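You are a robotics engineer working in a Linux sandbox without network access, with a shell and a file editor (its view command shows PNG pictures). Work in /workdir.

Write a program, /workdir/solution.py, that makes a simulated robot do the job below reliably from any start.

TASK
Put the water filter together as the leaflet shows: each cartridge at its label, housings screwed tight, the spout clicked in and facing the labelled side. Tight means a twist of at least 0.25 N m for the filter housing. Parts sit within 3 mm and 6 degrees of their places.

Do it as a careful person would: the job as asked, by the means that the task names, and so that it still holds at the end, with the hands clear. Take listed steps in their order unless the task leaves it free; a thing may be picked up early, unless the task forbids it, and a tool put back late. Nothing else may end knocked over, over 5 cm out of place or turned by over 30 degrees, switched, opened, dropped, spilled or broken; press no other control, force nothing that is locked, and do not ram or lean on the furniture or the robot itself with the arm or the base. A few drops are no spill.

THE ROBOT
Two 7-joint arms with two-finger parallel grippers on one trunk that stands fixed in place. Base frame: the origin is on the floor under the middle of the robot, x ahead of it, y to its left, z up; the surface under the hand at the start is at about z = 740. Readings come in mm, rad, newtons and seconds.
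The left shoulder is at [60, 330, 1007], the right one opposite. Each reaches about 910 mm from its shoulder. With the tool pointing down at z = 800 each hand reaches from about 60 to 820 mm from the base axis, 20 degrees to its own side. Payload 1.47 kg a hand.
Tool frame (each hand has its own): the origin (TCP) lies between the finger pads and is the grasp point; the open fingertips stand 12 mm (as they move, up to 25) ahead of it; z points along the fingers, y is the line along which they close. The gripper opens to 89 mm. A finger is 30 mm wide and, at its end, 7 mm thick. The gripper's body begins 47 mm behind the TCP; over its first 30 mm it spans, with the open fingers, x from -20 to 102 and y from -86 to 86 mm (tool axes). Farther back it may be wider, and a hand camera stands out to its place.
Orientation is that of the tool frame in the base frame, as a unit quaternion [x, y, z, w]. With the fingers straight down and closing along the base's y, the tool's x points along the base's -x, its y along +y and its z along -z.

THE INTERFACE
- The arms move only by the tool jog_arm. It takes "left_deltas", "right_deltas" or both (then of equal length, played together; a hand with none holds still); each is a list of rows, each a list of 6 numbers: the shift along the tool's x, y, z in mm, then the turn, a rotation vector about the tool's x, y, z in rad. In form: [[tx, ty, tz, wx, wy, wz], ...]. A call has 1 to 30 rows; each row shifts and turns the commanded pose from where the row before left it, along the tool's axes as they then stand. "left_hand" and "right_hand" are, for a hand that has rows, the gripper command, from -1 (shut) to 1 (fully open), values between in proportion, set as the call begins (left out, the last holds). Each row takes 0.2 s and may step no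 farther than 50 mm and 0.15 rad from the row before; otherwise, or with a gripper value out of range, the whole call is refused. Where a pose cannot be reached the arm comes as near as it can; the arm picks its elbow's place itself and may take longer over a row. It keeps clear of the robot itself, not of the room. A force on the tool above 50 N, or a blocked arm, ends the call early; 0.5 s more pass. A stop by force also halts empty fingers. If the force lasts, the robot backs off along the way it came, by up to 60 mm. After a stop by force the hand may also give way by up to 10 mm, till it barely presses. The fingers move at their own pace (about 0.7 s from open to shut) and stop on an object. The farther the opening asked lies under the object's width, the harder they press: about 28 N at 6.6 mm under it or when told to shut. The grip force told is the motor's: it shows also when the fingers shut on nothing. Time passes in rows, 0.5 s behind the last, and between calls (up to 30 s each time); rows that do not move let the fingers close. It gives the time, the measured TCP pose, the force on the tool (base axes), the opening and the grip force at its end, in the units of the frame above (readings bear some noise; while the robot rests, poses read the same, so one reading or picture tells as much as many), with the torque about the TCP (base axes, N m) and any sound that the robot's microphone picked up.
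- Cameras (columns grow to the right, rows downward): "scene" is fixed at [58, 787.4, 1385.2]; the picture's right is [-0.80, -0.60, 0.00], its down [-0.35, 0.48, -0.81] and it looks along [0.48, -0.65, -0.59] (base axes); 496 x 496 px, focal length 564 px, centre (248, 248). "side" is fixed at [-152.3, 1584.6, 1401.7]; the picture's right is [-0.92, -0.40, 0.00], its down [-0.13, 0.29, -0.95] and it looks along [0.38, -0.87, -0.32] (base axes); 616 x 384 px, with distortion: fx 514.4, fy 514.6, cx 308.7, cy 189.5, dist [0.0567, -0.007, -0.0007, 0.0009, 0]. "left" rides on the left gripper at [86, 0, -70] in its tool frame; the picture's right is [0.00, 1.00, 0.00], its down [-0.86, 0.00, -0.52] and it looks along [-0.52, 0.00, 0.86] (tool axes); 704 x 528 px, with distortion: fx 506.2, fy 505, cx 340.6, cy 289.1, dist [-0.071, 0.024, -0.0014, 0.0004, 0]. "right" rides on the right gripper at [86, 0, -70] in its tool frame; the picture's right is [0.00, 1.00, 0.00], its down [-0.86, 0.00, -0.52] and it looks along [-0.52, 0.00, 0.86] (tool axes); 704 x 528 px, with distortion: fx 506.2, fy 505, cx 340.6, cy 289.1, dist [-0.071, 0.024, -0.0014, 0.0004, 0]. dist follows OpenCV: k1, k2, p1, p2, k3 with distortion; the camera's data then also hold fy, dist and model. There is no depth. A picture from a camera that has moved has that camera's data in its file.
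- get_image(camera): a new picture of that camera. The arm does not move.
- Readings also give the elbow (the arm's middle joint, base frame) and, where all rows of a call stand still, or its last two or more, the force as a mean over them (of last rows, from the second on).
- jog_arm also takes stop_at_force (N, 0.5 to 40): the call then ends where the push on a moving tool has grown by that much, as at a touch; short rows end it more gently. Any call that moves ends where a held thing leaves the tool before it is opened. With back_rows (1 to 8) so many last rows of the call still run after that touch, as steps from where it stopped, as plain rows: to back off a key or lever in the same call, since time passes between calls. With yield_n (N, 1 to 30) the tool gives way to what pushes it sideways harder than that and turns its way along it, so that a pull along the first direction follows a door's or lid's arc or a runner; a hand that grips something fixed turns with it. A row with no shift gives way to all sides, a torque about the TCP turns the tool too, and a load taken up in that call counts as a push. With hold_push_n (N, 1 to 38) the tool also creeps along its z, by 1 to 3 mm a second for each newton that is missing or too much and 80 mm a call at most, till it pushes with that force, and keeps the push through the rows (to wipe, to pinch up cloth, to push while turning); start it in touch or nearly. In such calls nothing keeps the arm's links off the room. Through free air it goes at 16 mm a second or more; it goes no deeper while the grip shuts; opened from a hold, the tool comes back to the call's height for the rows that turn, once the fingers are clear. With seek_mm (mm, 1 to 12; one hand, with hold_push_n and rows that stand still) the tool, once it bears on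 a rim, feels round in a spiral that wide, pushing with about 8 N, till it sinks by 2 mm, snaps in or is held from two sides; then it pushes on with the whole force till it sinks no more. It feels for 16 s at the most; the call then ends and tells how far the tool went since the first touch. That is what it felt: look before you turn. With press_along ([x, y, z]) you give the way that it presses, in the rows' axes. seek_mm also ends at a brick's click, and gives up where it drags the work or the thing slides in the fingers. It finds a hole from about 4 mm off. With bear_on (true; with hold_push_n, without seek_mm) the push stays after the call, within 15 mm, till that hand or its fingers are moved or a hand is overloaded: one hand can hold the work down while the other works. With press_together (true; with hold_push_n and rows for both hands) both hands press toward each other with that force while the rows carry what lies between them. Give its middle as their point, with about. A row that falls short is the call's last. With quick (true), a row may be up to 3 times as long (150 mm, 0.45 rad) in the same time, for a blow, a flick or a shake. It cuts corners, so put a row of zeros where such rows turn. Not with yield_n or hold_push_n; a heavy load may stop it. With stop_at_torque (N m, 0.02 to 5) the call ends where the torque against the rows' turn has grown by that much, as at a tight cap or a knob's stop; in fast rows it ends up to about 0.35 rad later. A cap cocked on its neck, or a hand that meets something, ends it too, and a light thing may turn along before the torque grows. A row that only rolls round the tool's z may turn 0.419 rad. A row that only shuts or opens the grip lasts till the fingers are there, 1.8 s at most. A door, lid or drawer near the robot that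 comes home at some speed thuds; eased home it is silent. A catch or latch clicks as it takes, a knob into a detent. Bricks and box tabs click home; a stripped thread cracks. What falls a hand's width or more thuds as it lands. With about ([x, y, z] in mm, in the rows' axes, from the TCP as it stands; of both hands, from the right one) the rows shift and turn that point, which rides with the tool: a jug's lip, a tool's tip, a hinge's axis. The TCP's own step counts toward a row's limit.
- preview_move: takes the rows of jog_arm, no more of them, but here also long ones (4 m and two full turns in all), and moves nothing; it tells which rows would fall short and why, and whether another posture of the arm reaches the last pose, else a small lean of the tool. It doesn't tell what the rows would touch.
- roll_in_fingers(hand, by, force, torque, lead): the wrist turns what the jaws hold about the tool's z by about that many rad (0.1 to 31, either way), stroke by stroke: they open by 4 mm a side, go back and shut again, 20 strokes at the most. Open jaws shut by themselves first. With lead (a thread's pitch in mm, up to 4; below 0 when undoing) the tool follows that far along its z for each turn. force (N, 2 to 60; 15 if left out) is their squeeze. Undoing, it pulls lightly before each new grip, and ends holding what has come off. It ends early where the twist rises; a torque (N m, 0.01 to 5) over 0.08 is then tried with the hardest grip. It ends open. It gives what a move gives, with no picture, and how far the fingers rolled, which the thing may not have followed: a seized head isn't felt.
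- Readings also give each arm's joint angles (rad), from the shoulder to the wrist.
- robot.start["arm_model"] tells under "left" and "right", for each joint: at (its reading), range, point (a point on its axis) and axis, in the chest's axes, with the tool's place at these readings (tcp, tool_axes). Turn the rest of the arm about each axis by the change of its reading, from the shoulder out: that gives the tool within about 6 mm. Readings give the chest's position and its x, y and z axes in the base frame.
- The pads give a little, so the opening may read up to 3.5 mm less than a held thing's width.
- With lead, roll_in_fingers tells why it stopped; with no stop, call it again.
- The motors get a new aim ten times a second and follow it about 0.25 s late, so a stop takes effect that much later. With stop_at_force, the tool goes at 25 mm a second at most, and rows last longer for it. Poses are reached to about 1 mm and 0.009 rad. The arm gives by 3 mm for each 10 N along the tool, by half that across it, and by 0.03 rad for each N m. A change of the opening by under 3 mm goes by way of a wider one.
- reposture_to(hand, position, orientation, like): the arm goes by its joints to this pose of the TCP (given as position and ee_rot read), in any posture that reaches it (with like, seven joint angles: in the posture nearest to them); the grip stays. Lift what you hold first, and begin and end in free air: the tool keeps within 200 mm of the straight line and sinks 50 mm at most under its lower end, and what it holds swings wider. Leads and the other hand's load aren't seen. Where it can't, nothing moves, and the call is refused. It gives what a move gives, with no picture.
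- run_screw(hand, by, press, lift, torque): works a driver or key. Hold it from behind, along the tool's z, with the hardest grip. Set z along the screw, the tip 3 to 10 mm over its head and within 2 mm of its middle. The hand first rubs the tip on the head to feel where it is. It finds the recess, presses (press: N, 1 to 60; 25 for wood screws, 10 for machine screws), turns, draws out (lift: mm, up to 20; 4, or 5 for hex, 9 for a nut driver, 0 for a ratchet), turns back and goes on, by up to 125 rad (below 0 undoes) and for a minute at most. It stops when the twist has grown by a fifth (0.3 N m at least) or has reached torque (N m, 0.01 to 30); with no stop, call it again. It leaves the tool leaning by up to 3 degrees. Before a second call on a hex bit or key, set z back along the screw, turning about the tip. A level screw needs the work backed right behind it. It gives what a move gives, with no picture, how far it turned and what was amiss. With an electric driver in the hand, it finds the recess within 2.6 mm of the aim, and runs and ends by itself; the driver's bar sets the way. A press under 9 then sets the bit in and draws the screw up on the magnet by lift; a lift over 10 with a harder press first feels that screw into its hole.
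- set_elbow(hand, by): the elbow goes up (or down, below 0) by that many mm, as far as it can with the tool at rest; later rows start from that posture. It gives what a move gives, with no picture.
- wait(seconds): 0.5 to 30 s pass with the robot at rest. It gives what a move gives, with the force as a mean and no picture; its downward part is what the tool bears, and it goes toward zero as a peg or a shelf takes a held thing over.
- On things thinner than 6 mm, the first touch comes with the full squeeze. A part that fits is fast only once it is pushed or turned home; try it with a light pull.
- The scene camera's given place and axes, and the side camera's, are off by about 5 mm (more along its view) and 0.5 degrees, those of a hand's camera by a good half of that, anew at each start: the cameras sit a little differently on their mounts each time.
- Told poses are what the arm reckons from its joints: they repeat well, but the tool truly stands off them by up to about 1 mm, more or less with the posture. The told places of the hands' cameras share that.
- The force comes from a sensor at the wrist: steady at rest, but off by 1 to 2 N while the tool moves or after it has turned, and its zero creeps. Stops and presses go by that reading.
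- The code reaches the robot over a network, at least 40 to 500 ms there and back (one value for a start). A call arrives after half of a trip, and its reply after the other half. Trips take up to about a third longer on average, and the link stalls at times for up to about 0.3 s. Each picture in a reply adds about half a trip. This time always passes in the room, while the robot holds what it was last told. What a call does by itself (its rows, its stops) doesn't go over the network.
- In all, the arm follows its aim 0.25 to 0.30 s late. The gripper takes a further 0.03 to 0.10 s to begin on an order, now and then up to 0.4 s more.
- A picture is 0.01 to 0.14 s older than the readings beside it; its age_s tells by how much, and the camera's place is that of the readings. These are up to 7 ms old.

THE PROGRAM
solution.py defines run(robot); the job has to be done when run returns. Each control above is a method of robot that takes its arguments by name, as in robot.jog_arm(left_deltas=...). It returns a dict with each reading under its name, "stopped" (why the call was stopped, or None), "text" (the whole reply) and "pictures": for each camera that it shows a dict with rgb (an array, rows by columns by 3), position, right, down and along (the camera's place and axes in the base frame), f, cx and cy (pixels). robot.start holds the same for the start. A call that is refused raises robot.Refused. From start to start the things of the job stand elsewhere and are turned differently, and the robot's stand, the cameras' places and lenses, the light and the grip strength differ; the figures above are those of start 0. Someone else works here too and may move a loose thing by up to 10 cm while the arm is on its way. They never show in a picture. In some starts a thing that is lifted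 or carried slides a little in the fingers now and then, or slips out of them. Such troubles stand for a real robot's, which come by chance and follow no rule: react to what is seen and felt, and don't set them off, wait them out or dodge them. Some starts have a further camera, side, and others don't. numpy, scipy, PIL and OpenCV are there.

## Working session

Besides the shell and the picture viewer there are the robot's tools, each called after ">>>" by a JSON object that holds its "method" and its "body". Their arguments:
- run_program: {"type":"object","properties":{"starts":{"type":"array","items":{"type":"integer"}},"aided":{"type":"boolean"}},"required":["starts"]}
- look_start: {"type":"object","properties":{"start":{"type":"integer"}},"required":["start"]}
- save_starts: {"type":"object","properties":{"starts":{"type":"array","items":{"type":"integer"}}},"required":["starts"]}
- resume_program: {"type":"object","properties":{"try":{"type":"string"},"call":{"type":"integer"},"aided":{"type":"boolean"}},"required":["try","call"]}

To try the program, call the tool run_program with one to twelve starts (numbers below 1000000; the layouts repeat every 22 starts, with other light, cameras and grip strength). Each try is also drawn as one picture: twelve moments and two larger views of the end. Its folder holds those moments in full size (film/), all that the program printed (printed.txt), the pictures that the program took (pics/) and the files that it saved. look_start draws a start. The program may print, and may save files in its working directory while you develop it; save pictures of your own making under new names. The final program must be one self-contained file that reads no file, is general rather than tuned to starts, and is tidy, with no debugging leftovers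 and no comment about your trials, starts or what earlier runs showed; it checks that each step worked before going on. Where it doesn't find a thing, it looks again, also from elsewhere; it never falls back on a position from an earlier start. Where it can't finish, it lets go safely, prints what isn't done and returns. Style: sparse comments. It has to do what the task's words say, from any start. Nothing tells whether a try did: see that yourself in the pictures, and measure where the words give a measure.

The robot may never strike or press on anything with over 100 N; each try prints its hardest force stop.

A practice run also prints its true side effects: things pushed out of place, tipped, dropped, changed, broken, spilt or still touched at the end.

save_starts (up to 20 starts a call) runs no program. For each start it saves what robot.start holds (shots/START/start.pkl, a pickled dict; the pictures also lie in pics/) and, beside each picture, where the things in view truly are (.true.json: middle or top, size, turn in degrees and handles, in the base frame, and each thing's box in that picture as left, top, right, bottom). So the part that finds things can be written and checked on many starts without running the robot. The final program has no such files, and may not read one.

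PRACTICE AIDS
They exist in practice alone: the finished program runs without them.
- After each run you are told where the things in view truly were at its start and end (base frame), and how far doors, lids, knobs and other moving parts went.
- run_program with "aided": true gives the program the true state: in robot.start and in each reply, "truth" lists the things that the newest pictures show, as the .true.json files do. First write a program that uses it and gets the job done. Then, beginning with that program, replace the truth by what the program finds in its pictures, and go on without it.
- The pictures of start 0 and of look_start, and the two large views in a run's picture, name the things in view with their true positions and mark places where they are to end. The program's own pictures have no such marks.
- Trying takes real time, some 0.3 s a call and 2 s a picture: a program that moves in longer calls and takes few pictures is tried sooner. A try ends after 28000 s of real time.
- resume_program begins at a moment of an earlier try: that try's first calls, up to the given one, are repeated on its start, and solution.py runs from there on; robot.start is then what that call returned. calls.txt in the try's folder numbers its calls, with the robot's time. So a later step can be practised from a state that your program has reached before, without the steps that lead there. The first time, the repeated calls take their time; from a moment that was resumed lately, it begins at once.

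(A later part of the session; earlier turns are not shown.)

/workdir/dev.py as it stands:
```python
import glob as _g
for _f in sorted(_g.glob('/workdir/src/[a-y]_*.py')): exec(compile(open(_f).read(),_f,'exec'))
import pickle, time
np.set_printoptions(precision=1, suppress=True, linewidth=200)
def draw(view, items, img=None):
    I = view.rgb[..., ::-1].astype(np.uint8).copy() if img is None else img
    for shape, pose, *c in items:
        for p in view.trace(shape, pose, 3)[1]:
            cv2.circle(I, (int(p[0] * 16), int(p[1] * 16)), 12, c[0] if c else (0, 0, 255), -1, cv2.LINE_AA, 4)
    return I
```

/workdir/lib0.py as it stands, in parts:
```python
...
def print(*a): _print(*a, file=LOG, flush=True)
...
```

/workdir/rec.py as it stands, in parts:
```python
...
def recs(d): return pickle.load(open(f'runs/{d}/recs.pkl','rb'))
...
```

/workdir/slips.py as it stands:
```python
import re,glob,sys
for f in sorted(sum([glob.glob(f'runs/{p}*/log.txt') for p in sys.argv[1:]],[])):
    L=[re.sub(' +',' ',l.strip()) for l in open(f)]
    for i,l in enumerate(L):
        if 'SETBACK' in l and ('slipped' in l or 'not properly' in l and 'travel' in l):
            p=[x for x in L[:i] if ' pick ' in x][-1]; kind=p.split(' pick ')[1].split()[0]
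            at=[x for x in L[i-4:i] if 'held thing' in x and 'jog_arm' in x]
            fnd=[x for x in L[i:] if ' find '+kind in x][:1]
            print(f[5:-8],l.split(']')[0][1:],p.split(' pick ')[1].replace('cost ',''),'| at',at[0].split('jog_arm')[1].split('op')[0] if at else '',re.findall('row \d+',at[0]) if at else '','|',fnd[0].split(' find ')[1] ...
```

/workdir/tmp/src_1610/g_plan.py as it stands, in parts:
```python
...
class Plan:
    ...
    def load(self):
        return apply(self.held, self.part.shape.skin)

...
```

>>> {"method": "run_program", "body": {"starts": [86,64,41,91,96,100,101,109], "aided": true}}

```text
start 86: the program ran to its end; ended at 1446 s after 593 calls; force stops 0; side effects: none; picture: runs/032_start86/film.png
truly, at the start (base frame, mm): housing seal middle [718.0, 215.0, 758.0], turned -90.0 degrees; sediment cartridge middle [364.0, 414.0, 792.0], turned -129.0 degrees; cartridge bung middle [553.0, 527.0, 763.0], turned 155.0 degrees; housing seal middle [718.0, 115.0, 758.0], turned -90.0 degrees; carbon cartridge middle [443.0, 604.0, 792.0], turned 87.0 degrees; cartridge bung middle [571.0, 439.0, 763.0], turned -18.0 degrees; housing seal middle [718.0, 15.0, 758.0], turned -90.0 degrees; mineral cartridge middle [397.0, 322.0, 792.0], turned -73.0 degrees; cartridge bung middle [627.0, 649.0, 755.0], turned 13.0 degrees; filter housing middle [463.0, -82.0, 820.0], turned 156.0 degrees; filter housing middle [621.0, -213.0, 820.0], turned 38.0 degrees; filter housing middle [643.0, -115.0, 820.0], turned -90.0 degrees; filter spout middle [710.0, -198.0, 852.0], turned -160.0 degrees; filter base middle [593.0, 115.0, 783.0], turned -90.0 degrees; prep board middle [613.0, 115.0, 757.0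], turned -90.0 degrees
truly, at the end (base frame, mm): housing seal middle [593.0, 225.0, 783.0], turned 176.0 degrees; sediment cartridge middle [593.0, 225.0, 851.0], turned 158.0 degrees; cartridge bung middle [592.0, 140.0, 907.0], turned 124.0 degrees; housing seal middle [593.0, 141.0, 783.0], turned -155.0 degrees; carbon cartridge middle [593.0, 140.0, 851.0], turned 7.0 degrees; cartridge bung middle [592.0, 55.0, 907.0], turned -62.0 degrees; housing seal middle [593.0, 56.0, 783.0], turned -21.0 degrees; mineral cartridge middle [593.0, 55.0, 851.0], turned -148.0 degrees; cartridge bung middle [593.0, 225.0, 907.0], turned -32.0 degrees; filter housing middle [593.0, 55.0, 857.0], turned -135.0 degrees; filter housing middle [593.0, 225.0, 857.0], turned -19.0 degrees; filter housing middle [593.0, 140.0, 857.0], turned 157.0 degrees; filter spout middle [557.0, -10.0, 883.0], turned -90.0 degrees; filter base middle [593.0, 115.0, 783.0], turned -90.0 degrees; prep board middle [613.0, 115.0, 757.0], turned -90.0 degrees; leaflet middle [883.0, 115.0, 873.0], turned -90.0 degrees
sediment cartridge at place 1: the left arm did not get where it was sent (stopped in row 19 (left hand): the held thing left the tool; the commanded pose is now the measured one)
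carbon cartridge at place 2: the left arm did not get where it was sent (stopped in row 18 (left hand): the held thing left the tool; the commanded pose is now the measured one)
housing at place 1: the right arm did not get where it was sent (stopped in row 6 (right hand): the held thing left the tool; the commanded pose is now the measured one)
The filter is assembled.
t 1446 cpu 314 calls 593 wall 99

start 64: the program ran to its end; ended at 1360 s after 507 calls; force stops 0; side effects: none; picture: runs/032_start64/film.png
truly, at the start (base frame, mm): housing seal middle [718.0, 215.0, 758.0], turned -90.0 degrees; sediment cartridge middle [364.0, 414.0, 792.0], turned -129.0 degrees; cartridge bung middle [553.0, 527.0, 763.0], turned 155.0 degrees; housing seal middle [718.0, 115.0, 758.0], turned -90.0 degrees; carbon cartridge middle [443.0, 604.0, 792.0], turned 87.0 degrees; cartridge bung middle [571.0, 439.0, 763.0], turned -18.0 degrees; housing seal middle [718.0, 15.0, 758.0], turned -90.0 degrees; mineral cartridge middle [397.0, 322.0, 792.0], turned -73.0 degrees; cartridge bung middle [627.0, 649.0, 755.0], turned 13.0 degrees; filter housing middle [463.0, -82.0, 820.0], turned 156.0 degrees; filter housing middle [621.0, -213.0, 820.0], turned 37.0 degrees; filter housing middle [643.0, -115.0, 820.0], turned -90.0 degrees; filter spout middle [710.0, -198.0, 852.0], turned -160.0 degrees; filter base middle [593.0, 115.0, 783.0], turned -90.0 degrees
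truly, at the end (base frame, mm): housing seal middle [593.0, 225.0, 783.0], turned -17.0 degrees; sediment cartridge middle [593.0, 225.0, 851.0], turned 141.0 degrees; cartridge bung middle [593.0, 140.0, 907.0], turned 124.0 degrees; housing seal middle [594.0, 140.0, 783.0], turned -141.0 degrees; carbon cartridge middle [593.0, 140.0, 851.0], turned -110.0 degrees; cartridge bung middle [593.0, 55.0, 907.0], turned -62.0 degrees; housing seal middle [593.0, 55.0, 783.0], turned -39.0 degrees; mineral cartridge middle [593.0, 55.0, 851.0], turned -150.0 degrees; cartridge bung middle [593.0, 225.0, 907.0], turned -32.0 degrees; filter housing middle [593.0, 140.0, 857.0], turned 90.0 degrees; filter housing middle [593.0, 55.0, 857.0], turned -21.0 degrees; filter housing middle [593.0, 225.0, 857.0], turned -22.0 degrees; filter spout middle [557.0, -10.0, 883.0], turned -90.0 degrees; filter base middle [593.0, 115.0, 783.0], turned -90.0 degrees; prep board middle [613.0, 115.0, 757.0], turned -90.0 degrees; leaflet middle [883.0, 115.0, 873.0], turned -90.0 degrees
carbon cartridge at place 2: the left arm did not get where it was sent (stopped in row 8 (left hand): the held thing left the tool; the commanded pose is now the measured one)
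housing at place 2: the right arm did not get where it was sent (stopped in row 6 (right hand): the held thing left the tool; the commanded pose is now the measured one)
The filter is assembled.
t 1360 cpu 235 calls 507 wall 91

start 41: the program ran to its end; ended at 1236 s after 462 calls; force stops 0; side effects: none; picture: runs/032_start41/film.png
truly, at the start (base frame, mm): housing seal middle [718.0, 165.0, 758.0], turned -90.0 degrees; sediment cartridge middle [366.0, 326.0, 760.0], turned -99.0 degrees; cartridge bung middle [463.0, 380.0, 763.0], turned 98.0 degrees; housing seal middle [718.0, 65.0, 758.0], turned -90.0 degrees; carbon cartridge middle [465.0, 464.0, 800.0], turned -30.0 degrees; cartridge bung middle [576.0, 470.0, 763.0], turned 119.0 degrees; housing seal middle [718.0, -35.0, 758.0], turned -90.0 degrees; mineral cartridge middle [495.0, 178.0, 800.0], turned 30.0 degrees; cartridge bung middle [697.0, 440.0, 763.0], turned -34.0 degrees; filter housing middle [527.0, -198.0, 820.0], turned 56.0 degrees; filter housing middle [613.0, -294.0, 820.0], turned 104.0 degrees; filter housing middle [643.0, -165.0, 820.0], turned -90.0 degrees; filter spout middle [710.0, -248.0, 852.0], turned -160.0 degrees; filter base middle [593.0, 65.0, 783.0], turned -90.0 degrees; prep board middle [613.0, 65.0, 757.0], turned -90.0 degrees
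truly, at the end (base frame, mm): housing seal middle [594.0, 175.0, 783.0], turned -126.0 degrees; sediment cartridge middle [594.0, 175.0, 851.0], turned -140.0 degrees; cartridge bung middle [594.0, 5.0, 907.0], turned 68.0 degrees; housing seal middle [594.0, 90.0, 783.0], turned 176.0 degrees; carbon cartridge middle [594.0, 90.0, 851.0], turned -120.0 degrees; cartridge bung middle [594.0, 90.0, 907.0], turned 74.0 degrees; housing seal middle [593.0, 5.0, 783.0], turned -95.0 degrees; mineral cartridge middle [594.0, 5.0, 851.0], turned 180.0 degrees; cartridge bung middle [594.0, 175.0, 907.0], turned -63.0 degrees; filter housing middle [594.0, 175.0, 857.0], turned -11.0 degrees; filter housing middle [594.0, 90.0, 857.0], turned 64.0 degrees; filter housing middle [593.0, 5.0, 857.0], turned -62.0 degrees; filter spout middle [557.0, -60.0, 883.0], turned -90.0 degrees; filter base middle [594.0, 65.0, 783.0], turned -90.0 degrees; prep board middle [613.0, 65.0, 757.0], turned -90.0 degrees; leaflet middle [883.0, 65.0, 873.0], turned -90.0 degrees
The filter is assembled.
t 1236 cpu 227 calls 462 wall 123

start 91: the program ran to its end; ended at 1176 s after 424 calls; force stops 0; side effects: none; picture: runs/032_start91/film.png
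truly, at the start (base frame, mm): housing seal middle [718.0, 265.0, 758.0], turned -90.0 degrees; sediment cartridge middle [352.0, 450.0, 792.0], turned -124.0 degrees; cartridge bung middle [528.0, 488.0, 763.0], turned -64.0 degrees; housing seal middle [718.0, 165.0, 758.0], turned -90.0 degrees; carbon cartridge middle [508.0, 592.0, 800.0], turned -74.0 degrees; cartridge bung middle [488.0, 255.0, 763.0], turned -35.0 degrees; housing seal middle [718.0, 65.0, 758.0], turned -90.0 degrees; mineral cartridge middle [539.0, 399.0, 800.0], turned -70.0 degrees; cartridge bung middle [709.0, 435.0, 763.0], turned 91.0 degrees; filter housing middle [499.0, -92.0, 820.0], turned 169.0 degrees; filter housing middle [611.0, -217.0, 820.0], turned 105.0 degrees; filter housing middle [690.0, -31.0, 820.0], turned 167.0 degrees; filter spout middle [710.0, -148.0, 852.0], turned -160.0 degrees; filter base middle [593.0, 165.0, 783.0], turned -90.0 degrees; prep board middle [613.0, 165.0, 757.0], turned -90.0 degrees
truly, at the end (base frame, mm): housing seal middle [592.0, 275.0, 783.0], turned 175.0 degrees; sediment cartridge middle [593.0, 275.0, 851.0], turned -153.0 degrees; cartridge bung middle [593.0, 190.0, 907.0], turned -94.0 degrees; housing seal middle [593.0, 190.0, 783.0], turned -158.0 degrees; carbon cartridge middle [593.0, 190.0, 851.0], turned -179.0 degrees; cartridge bung middle [593.0, 105.0, 907.0], turned -125.0 degrees; housing seal middle [593.0, 105.0, 783.0], turned 114.0 degrees; mineral cartridge middle [593.0, 105.0, 851.0], turned -145.0 degrees; cartridge bung middle [593.0, 275.0, 907.0], turned 77.0 degrees; filter housing middle [593.0, 105.0, 857.0], turned 117.0 degrees; filter housing middle [593.0, 190.0, 857.0], turned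 127.0 degrees; filter housing middle [593.0, 275.0, 857.0], turned 143.0 degrees; filter spout middle [557.0, 40.0, 883.0], turned -90.0 degrees; filter base middle [593.0, 165.0, 783.0], turned -90.0 degrees; prep board middle [613.0, 165.0, 757.0], turned -90.0 degrees; leaflet middle [883.0, 165.0, 873.0], turned -90.0 degrees
The filter is assembled.
t 1176 cpu 209 calls 424 wall 82

start 96: the program ran to its end; ended at 1328 s after 555 calls; force stops 0; side effects: none; picture: runs/032_start96/film.png
truly, at the start (base frame, mm): housing seal middle [718.0, 165.0, 758.0], turned -90.0 degrees; sediment cartridge middle [375.0, 315.0, 760.0], turned 90.0 degrees; cartridge bung middle [660.0, 416.0, 763.0], turned 178.0 degrees; housing seal middle [718.0, 65.0, 758.0], turned -90.0 degrees; carbon cartridge middle [529.0, 359.0, 800.0], turned 50.0 degrees; cartridge bung middle [729.0, 323.0, 763.0], turned -143.0 degrees; housing seal middle [718.0, -35.0, 758.0], turned -90.0 degrees; mineral cartridge middle [461.0, 210.0, 800.0], turned -166.0 degrees; cartridge bung middle [369.0, 446.0, 755.0], turned 137.0 degrees; filter housing middle [488.0, -213.0, 820.0], turned -4.0 degrees; filter housing middle [513.0, -334.0, 820.0], turned 26.0 degrees; filter housing middle [615.0, -187.0, 820.0], turned 15.0 degrees; filter spout middle [710.0, -248.0, 852.0], turned -160.0 degrees; filter base middle [593.0, 65.0, 783.0], turned -90.0 degrees; prep board middle [613.0, 65.0, 757.0], turned -90.0 degrees
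truly, at the end (base frame, mm): housing seal middle [593.0, 176.0, 783.0], turned -80.0 degrees; sediment cartridge middle [593.0, 176.0, 851.0], turned 120.0 degrees; cartridge bung middle [593.0, 90.0, 907.0], turned 133.0 degrees; housing seal middle [593.0, 91.0, 783.0], turned 175.0 degrees; carbon cartridge middle [593.0, 90.0, 851.0], turned -25.0 degrees; cartridge bung middle [593.0, 175.0, 907.0], turned -153.0 degrees; housing seal middle [594.0, 6.0, 783.0], turned -32.0 degrees; mineral cartridge middle [594.0, 5.0, 851.0], turned 89.0 degrees; cartridge bung middle [594.0, 5.0, 907.0], turned 91.0 degrees; filter housing middle [593.0, 90.0, 857.0], turned -55.0 degrees; filter housing middle [593.0, 5.0, 857.0], turned 123.0 degrees; filter housing middle [593.0, 175.0, 857.0], turned 11.0 degrees; filter spout middle [557.0, -59.0, 883.0], turned -90.0 degrees; filter base middle [593.0, 65.0, 783.0], turned -90.0 degrees; prep board middle [613.0, 65.0, 757.0], turned -90.0 degrees; leaflet middle [883.0, 65.0, 873.0], turned -90.0 degrees
bung at place 1: the left arm did not get where it was sent (stopped in row 7 (left hand): the held thing left the tool; the commanded pose is now the measured one)
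housing at place 1: the left arm did not get where it was sent (stopped in row 5 (left hand): the held thing left the tool; the commanded pose is now the measured one)
The filter is assembled.
t 1328 cpu 282 calls 555 wall 107

start 100: the program ran to its end; ended at 1210 s after 440 calls; force stops 0; side effects: none; picture: runs/032_start100/film.png
truly, at the start (base frame, mm): housing seal middle [718.0, 165.0, 758.0], turned -90.0 degrees; sediment cartridge middle [318.0, 167.0, 792.0], turned 160.0 degrees; cartridge bung middle [576.0, 365.0, 763.0], turned -173.0 degrees; housing seal middle [718.0, 65.0, 758.0], turned -90.0 degrees; carbon cartridge middle [348.0, 334.0, 792.0], turned -161.0 degrees; cartridge bung middle [689.0, 326.0, 763.0], turned 66.0 degrees; housing seal middle [718.0, -35.0, 758.0], turned -90.0 degrees; mineral cartridge middle [504.0, 202.0, 800.0], turned -3.0 degrees; cartridge bung middle [661.0, 573.0, 755.0], turned 33.0 degrees; filter housing middle [376.0, -24.0, 770.0], turned 85.0 degrees; filter housing middle [527.0, -214.0, 820.0], turned 90.0 degrees; filter housing middle [612.0, -167.0, 820.0], turned 88.0 degrees; filter spout middle [710.0, -248.0, 852.0], turned -160.0 degrees; filter base middle [593.0, 65.0, 783.0], turned -90.0 degrees; prep board middle [613.0, 65.0, 757.0], turned -90.0 degrees
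truly, at the end (base frame, mm): housing seal middle [593.0, 175.0, 783.0], turned -69.0 degrees; sediment cartridge middle [594.0, 175.0, 851.0], turned 175.0 degrees; cartridge bung middle [592.0, 5.0, 907.0], turned 158.0 degrees; housing seal middle [593.0, 89.0, 783.0], turned 159.0 degrees; carbon cartridge middle [593.0, 89.0, 851.0], turned 124.0 degrees; cartridge bung middle [593.0, 174.0, 907.0], turned 51.0 degrees; mineral cartridge middle [593.0, 4.0, 851.0], turned -107.0 degrees; cartridge bung middle [593.0, 89.0, 907.0], turned -12.0 degrees; filter housing middle [593.0, 5.0, 857.0], turned -137.0 degrees; filter housing middle [593.0, 90.0, 857.0], turned -168.0 degrees; filter housing middle [593.0, 175.0, 857.0], turned 97.0 degrees; filter spout middle [557.0, -61.0, 883.0], turned -90.0 degrees; filter base middle [593.0, 65.0, 783.0], turned -90.0 degrees; prep board middle [613.0, 65.0, 757.0], turned -90.0 degrees; leaflet middle [883.0, 65.0, 873.0], turned -90.0 degrees
The filter is assembled.
t 1210 cpu 223 calls 440 wall 113

start 101: the program ran to its end; ended at 1525 s after 683 calls; force stops 0; side effects: none; picture: runs/032_start101/film.png
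truly, at the start (base frame, mm): housing seal middle [718.0, 115.0, 758.0], turned -90.0 degrees; sediment cartridge middle [526.0, 399.0, 800.0], turned -25.0 degrees; cartridge bung middle [651.0, 355.0, 763.0], turned 72.0 degrees; housing seal middle [718.0, 15.0, 758.0], turned -90.0 degrees; carbon cartridge middle [484.0, 520.0, 792.0], turned 133.0 degrees; cartridge bung middle [708.0, 242.0, 763.0], turned -123.0 degrees; housing seal middle [718.0, -85.0, 758.0], turned -90.0 degrees; mineral cartridge middle [478.0, 230.0, 800.0], turned 135.0 degrees; cartridge bung middle [440.0, 326.0, 756.0], turned -16.0 degrees; filter housing middle [494.0, -208.0, 820.0], turned -11.0 degrees; filter housing middle [557.0, -364.0, 820.0], turned 79.0 degrees; filter housing middle [618.0, -220.0, 820.0], turned -5.0 degrees; filter spout middle [710.0, -298.0, 852.0], turned -160.0 degrees; filter base middle [593.0, 15.0, 783.0], turned -90.0 degrees; prep board middle [613.0, 15.0, 757.0], turned -90.0 degrees
truly, at the end (base frame, mm): housing seal middle [593.0, 125.0, 783.0], turned -84.0 degrees; sediment cartridge middle [593.0, 125.0, 851.0], turned -9.0 degrees; cartridge bung middle [594.0, 125.0, 907.0], turned 51.0 degrees; housing seal middle [593.0, -45.0, 783.0], turned -69.0 degrees; carbon cartridge middle [593.0, 40.0, 851.0], turned 28.0 degrees; cartridge bung middle [594.0, 39.0, 907.0], turned -153.0 degrees; housing seal middle [593.0, 40.0, 783.0], turned -78.0 degrees; mineral cartridge middle [593.0, -45.0, 851.0], turned 59.0 degrees; cartridge bung middle [594.0, -45.0, 907.0], turned 93.0 degrees; filter housing middle [593.0, 40.0, 857.0], turned 72.0 degrees; filter housing middle [593.0, 125.0, 857.0], turned 56.0 degrees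; filter housing middle [593.0, -45.0, 857.0], turned 20.0 degrees; filter spout middle [557.0, -110.0, 883.0], turned -90.0 degrees; filter base middle [593.0, 15.0, 783.0], turned -90.0 degrees; prep board middle [613.0, 15.0, 757.0], turned -90.0 degrees; leaflet middle [883.0, 15.0, 873.0], turned -90.0 degrees
bung at place 3: the left arm did not get where it was sent (stopped in row 9 (left hand): the held thing left the tool; the commanded pose is now the measured one)
spout: the right arm did not get where it was sent (stopped in row 3 (right hand): the held thing left the tool; the commanded pose is now the measured one)
The filter is assembled.
t 1525 cpu 277 calls 683 wall 132

start 109: the program ran to its end; ended at 1298 s after 477 calls; force stops 0; side effects: none; picture: runs/032_start109/film.png
truly, at the start (base frame, mm): housing seal middle [718.0, 265.0, 758.0], turned -90.0 degrees; sediment cartridge middle [587.0, 497.0, 800.0], turned -32.0 degrees; cartridge bung middle [595.0, 592.0, 763.0], turned 115.0 degrees; housing seal middle [718.0, 165.0, 758.0], turned -90.0 degrees; carbon cartridge middle [527.0, 681.0, 792.0], turned 60.0 degrees; cartridge bung middle [360.0, 266.0, 755.0], turned 55.0 degrees; housing seal middle [718.0, 65.0, 758.0], turned -90.0 degrees; mineral cartridge middle [374.0, 411.0, 760.0], turned -92.0 degrees; cartridge bung middle [527.0, 526.0, 763.0], turned -180.0 degrees; filter housing middle [536.0, -93.0, 820.0], turned -91.0 degrees; filter housing middle [618.0, -177.0, 820.0], turned -110.0 degrees; filter housing middle [643.0, -65.0, 820.0], turned -90.0 degrees; filter spout middle [710.0, -148.0, 852.0], turned -160.0 degrees; filter base middle [593.0, 165.0, 783.0], turned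 -90.0 degrees; prep board middle [613.0, 165.0, 757.0], turned -90.0 degrees
truly, at the end (base frame, mm): housing seal middle [592.0, 276.0, 783.0], turned -12.0 degrees; sediment cartridge middle [592.0, 275.0, 851.0], turned -32.0 degrees; cartridge bung middle [593.0, 275.0, 907.0], turned 85.0 degrees; housing seal middle [593.0, 190.0, 783.0], turned -171.0 degrees; carbon cartridge middle [593.0, 190.0, 851.0], turned -45.0 degrees; cartridge bung middle [593.0, 190.0, 907.0], turned 56.0 degrees; housing seal middle [593.0, 105.0, 783.0], turned -39.0 degrees; mineral cartridge middle [593.0, 105.0, 851.0], turned -135.0 degrees; cartridge bung middle [593.0, 105.0, 907.0], turned -126.0 degrees; filter housing middle [593.0, 105.0, 857.0], turned -26.0 degrees; filter housing middle [593.0, 190.0, 857.0], turned -12.0 degrees; filter housing middle [592.0, 275.0, 857.0], turned -175.0 degrees; filter spout middle [557.0, 40.0, 883.0], turned -90.0 degrees; filter base middle [593.0, 165.0, 783.0], turned -90.0 degrees; prep board middle [613.0, 165.0, 757.0], turned -90.0 degrees; leaflet middle [883.0, 165.0, 873.0], turned -90.0 degrees
bung at place 2: a bung is no longer where it was seen
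The filter is assembled.
t 1297 cpu 199 calls 477 wall 95
```

```bash
cd /workdir; python3 slips.py 032 2>/dev/null | sed -E 's/take.*\| at/|/' | cut -c1-190; grep "in_place seal" runs/032_start100/log.txt | cut -c1-150; cat > tmp/a.py <<'E'
import pickle,sys
import dev
R=pickle.load(open('runs/032_start100/recs.pkl','rb'))
last=None
for r in R[-30:]:
    for v in r.get('views',[]):
        s=[[round(x) for x in t['centre']] for t in v['pic']['truth'] if 'seal' in t['name']]
        if s!=last: print(v['pic']['n'],s)
        last=s
E
./py tmp/a.py; n=$(grep "SETBACK a bung" runs/032_start109/log.txt | sed -E 's/^\[([0-9]+).*/\1/'); ./lg 032_start109 $((n-7)) $n; grep "find bung" runs/032_start109/log.txt; ls runs/032_start100/film
```

```text
032_start101 274 495s bung left 1.2 |   | bung 1/1 1s [538.3 257.6 761.3] err [ 0.3 -2.4 -0.7] tilt 0;
032_start101 490 1142s spout right 0.3 |  r [564.4, -148.1, 1025.3]  ['row 3'] | spout 1/1 20s [ 528.6 -128. 756.3]~92 err [ 0.7 -0.8 1. ] tilt 92 yaw 114.0;
032_start64 129 275s carbon cartridge left 0.3 |  l [414.4, 493.2, 884.6]  ['row 8'] | carbon cartridge 1/1 8s [408.9 606.2 759.5]~90 err [-1.1 -1.8 -1.5] tilt 90 yaw 33.0;
032_start64 343 856s housing right 2.6 |   | housing 1/1 3s [ 579.7 -217.8 817.7] err [-0.3 -1.8 -0.3] tilt 0;
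032_start86 121 244s sediment cartridge left 0.9 |  l [593.9, 239.6, 928.4]  ['row 19'] | sediment cartridge 1/1 3s [590.3 316.4 799.7] err [ 0.3 -0.6 -0.3] tilt 0;
032_start86 191 379s carbon cartridge left 0.3 |  l [493.6, 360.2, 891.6]  ['row 18'] | carbon cartridge 1/1 6s [392.2 420.1 759.8]~90 err [ 1.2 -0.9 -1.2] tilt 90 yaw 90.0;
032_start86 378 749s housing right 2.7 |  r [389.8, 41.2, 922.2]  ['row 6'] | housing 1/1 9s [364.6 -12.2 810.2] err [-0.4 1.8 0.2] tilt 0;
032_start96 237 459s bung left 0.6 |  l [642.9, 305.7, 825.0]  ['row 7'] | bung 1/1 1s [716.4 320.2 761.4] err [-1.6 1.2 -0.6] tilt 0;
032_start96 349 665s housing left 6.5 |  l [615.1, -187.3, 923.4]  ['row 5'] | housing 1/1 23s [ 613.3 -188.9 818.3] err [-1.7 -0.9 0.3] tilt 0;
[52 138s]  in_place seal at place 1
[53 138s]   fit#9 in_place seal ok 100 mv [-0.3 -0.3  0. ] tilt 0.0  err [-0.7  0.1 -1.4] tilt 0
[72 177s]  in_place seal at place 2
[73 177s]   fit#17 in_place seal ok 100 mv [-0.3 -0.2 -0.1] tilt 0.0  err [-0.1  1.2 -1.7] tilt 0
[98 228s]  in_place seal at place 3
[99 228s]   fit#25 in_place seal ok 100 mv [ 0.   0.4 -0. ] tilt 0.0  err [ 0.6  0.7 -0.3] tilt 0
299 [[593, 175, 783], [593, 90, 783], [593, 6, 783]]
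379 [[593, 175, 783], [593, 89, 783], [593, 5, 783]]
198 l [594.8,275.7,934.9] op 14.0 F [-0.2,0.1,0.9] M [-2 -2 0.] STOP14 
198 release 
199 l [594.7,275.6,934.9] op 27.6 F [0.1,0.0,0.1] M [-1 3 0.] 
200 in_place bung at place 1
201 fit#67 base base ok 77/77 mv [0.2 -0.1 -0.1] yaw -90.0 err [-0.3 0.5 -0.] yaw -90.0
201 fit#68 in_place bung ok 83 mv [-0.1 -0.1 -0.6] err [-0.4 0.4 -1.6] 
201 perform bung at place 2
201 pick bung left cost 0.9 take [526.7 527.5 790.2] 210/0 give [592.7 190.5 934.4] 165/0
204 fit#69 part bung NO 3/5 mv [1 -1 -0.] err [-8.3 76.5 -2.3] tilt 10
204 SETBACK a bung is no longer where it was seen ['pick:1657','part:1608','lose:1072']
204 free_hands 
[33 63s]  find bung 3/3 2s [527.4 525.3 761.5] err [ 0.4 -0.7 -0.5] tilt 0; [359.8 264.7 753.4] err [-0.2 -1.3 -0.6] tilt 0; [595.6 591.1 761.9] err [ 0.6 -0.9 -0.1] tilt 0;
[234 507s]  find bung 1/1 2s [539.4 428.2 761.2]~52 err [ 0.2 -1.1 -1.2] tilt 50 yaw -167.0;
00_0s.png
01_41s.png
02_108s.png
03_136s.png
04_194s.png
05_243s.png
06_343s.png
07_432s.png
08_657s.png
09_843s.png
10_1148s.png
11_1210s.png
```

View /workdir/runs/032_start100/film.png

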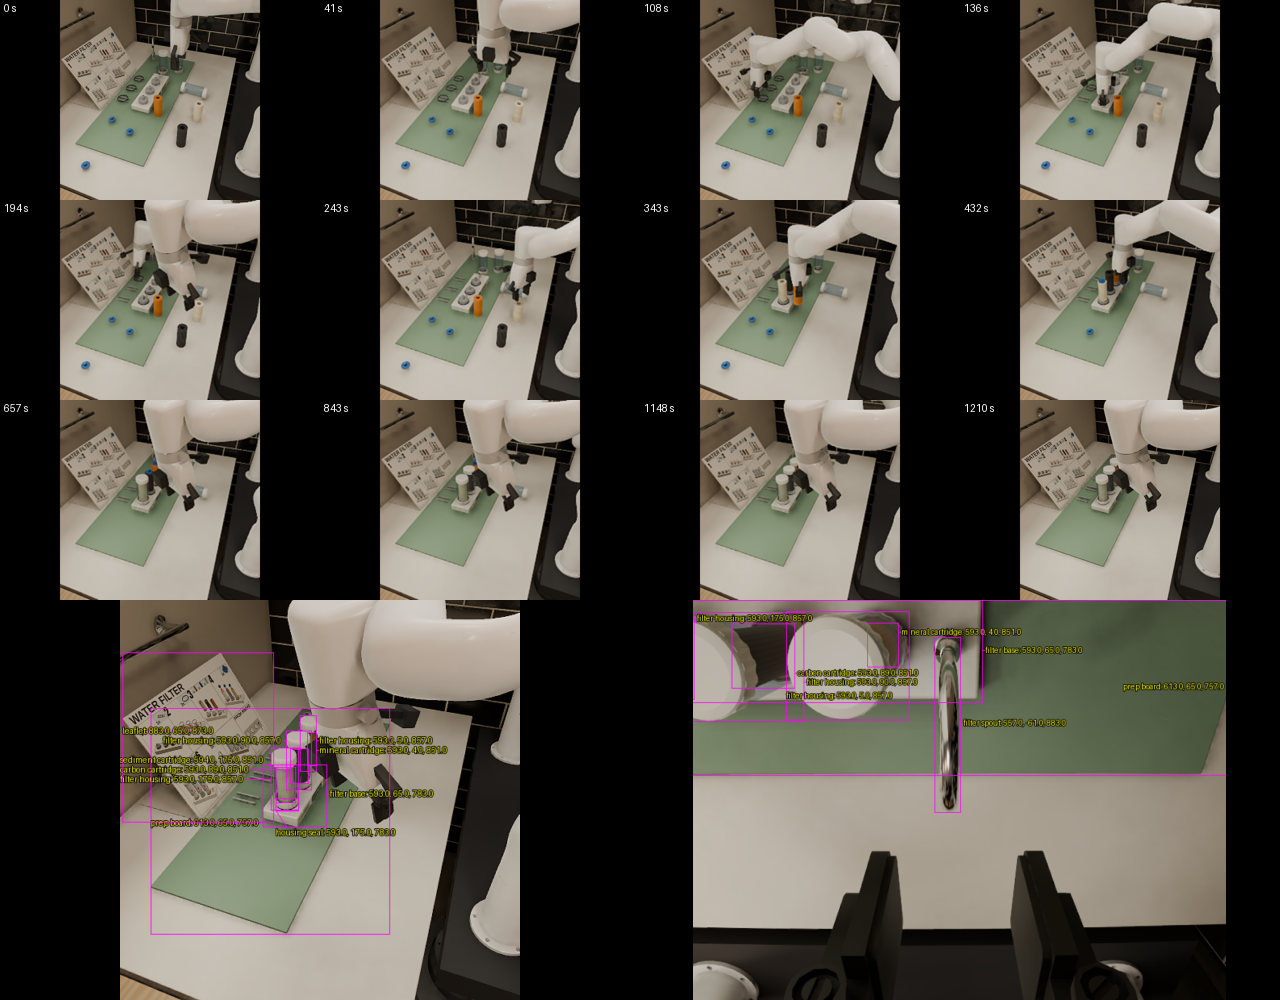

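```bash
cd /workdir && ./mk final && cat > tmp/a.py <<'E'
import ast,re,collections
s=open('solution.py').read(); t=ast.parse(s)
words=collections.Counter(re.findall(r'[A-Za-z_]\w*',re.sub(r'""".*?"""|#[^\n]*','',s,flags=re.S)))
print('once:',[n.name for n in ast.walk(t) if isinstance(n,(ast.FunctionDef,ast.ClassDef)) and words[n.name]<2])
print('consts:',[n.id for n in ast.walk(t) if isinstance(n,ast.Name) and isinstance(n.ctx,ast.Store) and words[n.id]<2])
print('imports:',[a.asname or a.name for n in ast.walk(t) if isinstance(n,(ast.Import,ast.ImportFrom)) for a in n.names if words[a.asname or a.name]<2])
for f in ast.walk(t):
    if isinstance(f,ast.FunctionDef):
        loads={n.id for n in ast.walk(f) if isinstance(n,ast.Name) and isinstance(n.ctx,ast.Load)}
        st={n.id for n in ast.walk(f) if isinstance(n,ast.Name) and isinstance(n.ctx,ast.Store)}|{a.arg for a in f.args.args}
        u=st-loads-{'_','self'}
        if u: print(f.name,u)
attrs={n.attr for n in ast.walk(t) if isinstance(n,ast.Attribute) and isinstance(n.ctx,ast.Store)}-{n.attr for n in ast.walk(t) if isinstance(n,ast.Attribute) and isinstance(n.ctx,ast.Load)}
print('attrs',attrs)
for i,l in enumerate(s.split('\n'),1):
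    if len(l)>120: print(i,len(l),l.strip())
E
./py tmp/a.py; wc solution.py
```

```text
once: ['__str__']
consts: []
imports: []
is_dark {'blue'}
is_orange {'light'}
is_blue {'light'}
is_glassy {'light'}
is_bluish_patch {'light'}
is_dark_spot {'blue', 'red'}
outline {'spacing', 'eye'}
outline {'spacing'}
attrs set()
182 122 FIXTURES = np.array([(350, 110, 34, 14, 14)] + [(x + side, 105, 16, 3, 34) for x in (-100, 0, 100) for side in (-12, 12)])
184 121 + [(SOCKET, 11.8, 32, 55.7)], rims=[(x, r, 69) for x in BOSSES for r in (4, 5.9)], slab=(154.6, 47.8, 30.5))
417 123 step = np.linalg.solve((gains.T * trust) @ gains + 4 * np.eye(len(play)), gains.T @ (trust * seen) - 4 * state)
514 125 ways = [turn(tilt * DEG * Y) @ turn(roll * DEG * Z) @ shift(-shape.skin.mean(0)) for tilt, roll in product(tilts, rolls)]
582 124 rests=[shift((-75, 0, 3))] + [rest(100, 92, 8) @ turn(roll * DEG * Z) @ shift(-37 * X) for roll in (90, -90)],
632 124 return not self.examined and (propped or self.kind is SPOUTS or self.kind in (BUNGS, HOUSINGS) and not self.upright)
676 123 return min(self.distance(other.skin).min(), other.distance(self.skin).min()) < (-10 if self.kind is SPOUTS else -6)
832 121 return "short" not in self.robot.preview_move(**{self.name + "_deltas": self.rows(self.aim, picked)})["text"]
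887 121 orientation=self.reading[self.name + "_ee_rot"], like=angles.tolist())
929 124 turns = np.copysign(0.06, self.posture(self.aim).roll) * np.minimum(np.arange(count + 1), 22 - np.arange(count + 1))
1042 122 onward = dijkstra(spans * np.where(spans < 60, risk + risk[:, None], 200), indices=1, return_predecessors=True)[1]
1279 121 ground = self.scene.floor([point])[0] + 33 * (abs(apply(inv(self.scene.base.pose), point)) < BASE.slab)[:2].all()
1291 129 if any(spout.upright and spout.distance(part.skin).min() < 3 for spout in self.scene.parts(SPOUTS) if spout is not part):
1410 121 if np.min(rooms) > tightest and scene.on_table(part) and scene.floor([part.middle + 10 * way]) == before:
1412 122 offers.append((ease - rooms[-1].clip(0, 80).mean() / 4 + 40 * scene.brink(part.skin).max(), way, far))
1417 121 return Plan(cost, arm, part, None, inv(start) @ part.pose, start, shift((far + 5) * way) @ start)
1426 122 for off, distance, lean, arm in product((0, 25, -25, 50, -50, 90, -90), (230, 300, 370), (10, 0, -12), self.arms):
1428 132 if self.effort(arm, pose) + self.scene.crowding(arm, pose, OPEN) < 4 and self.lifted(pose, OPEN)[2, 3] < pose[2, 3] + 1:
1784 125 return [part for part in self.scene.parts(step.kind) if cdist(part.skin[:, :2], [self.seat(step)[:2, 3]]).min() < 35]
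 1877 10992 91889 solution.py
```

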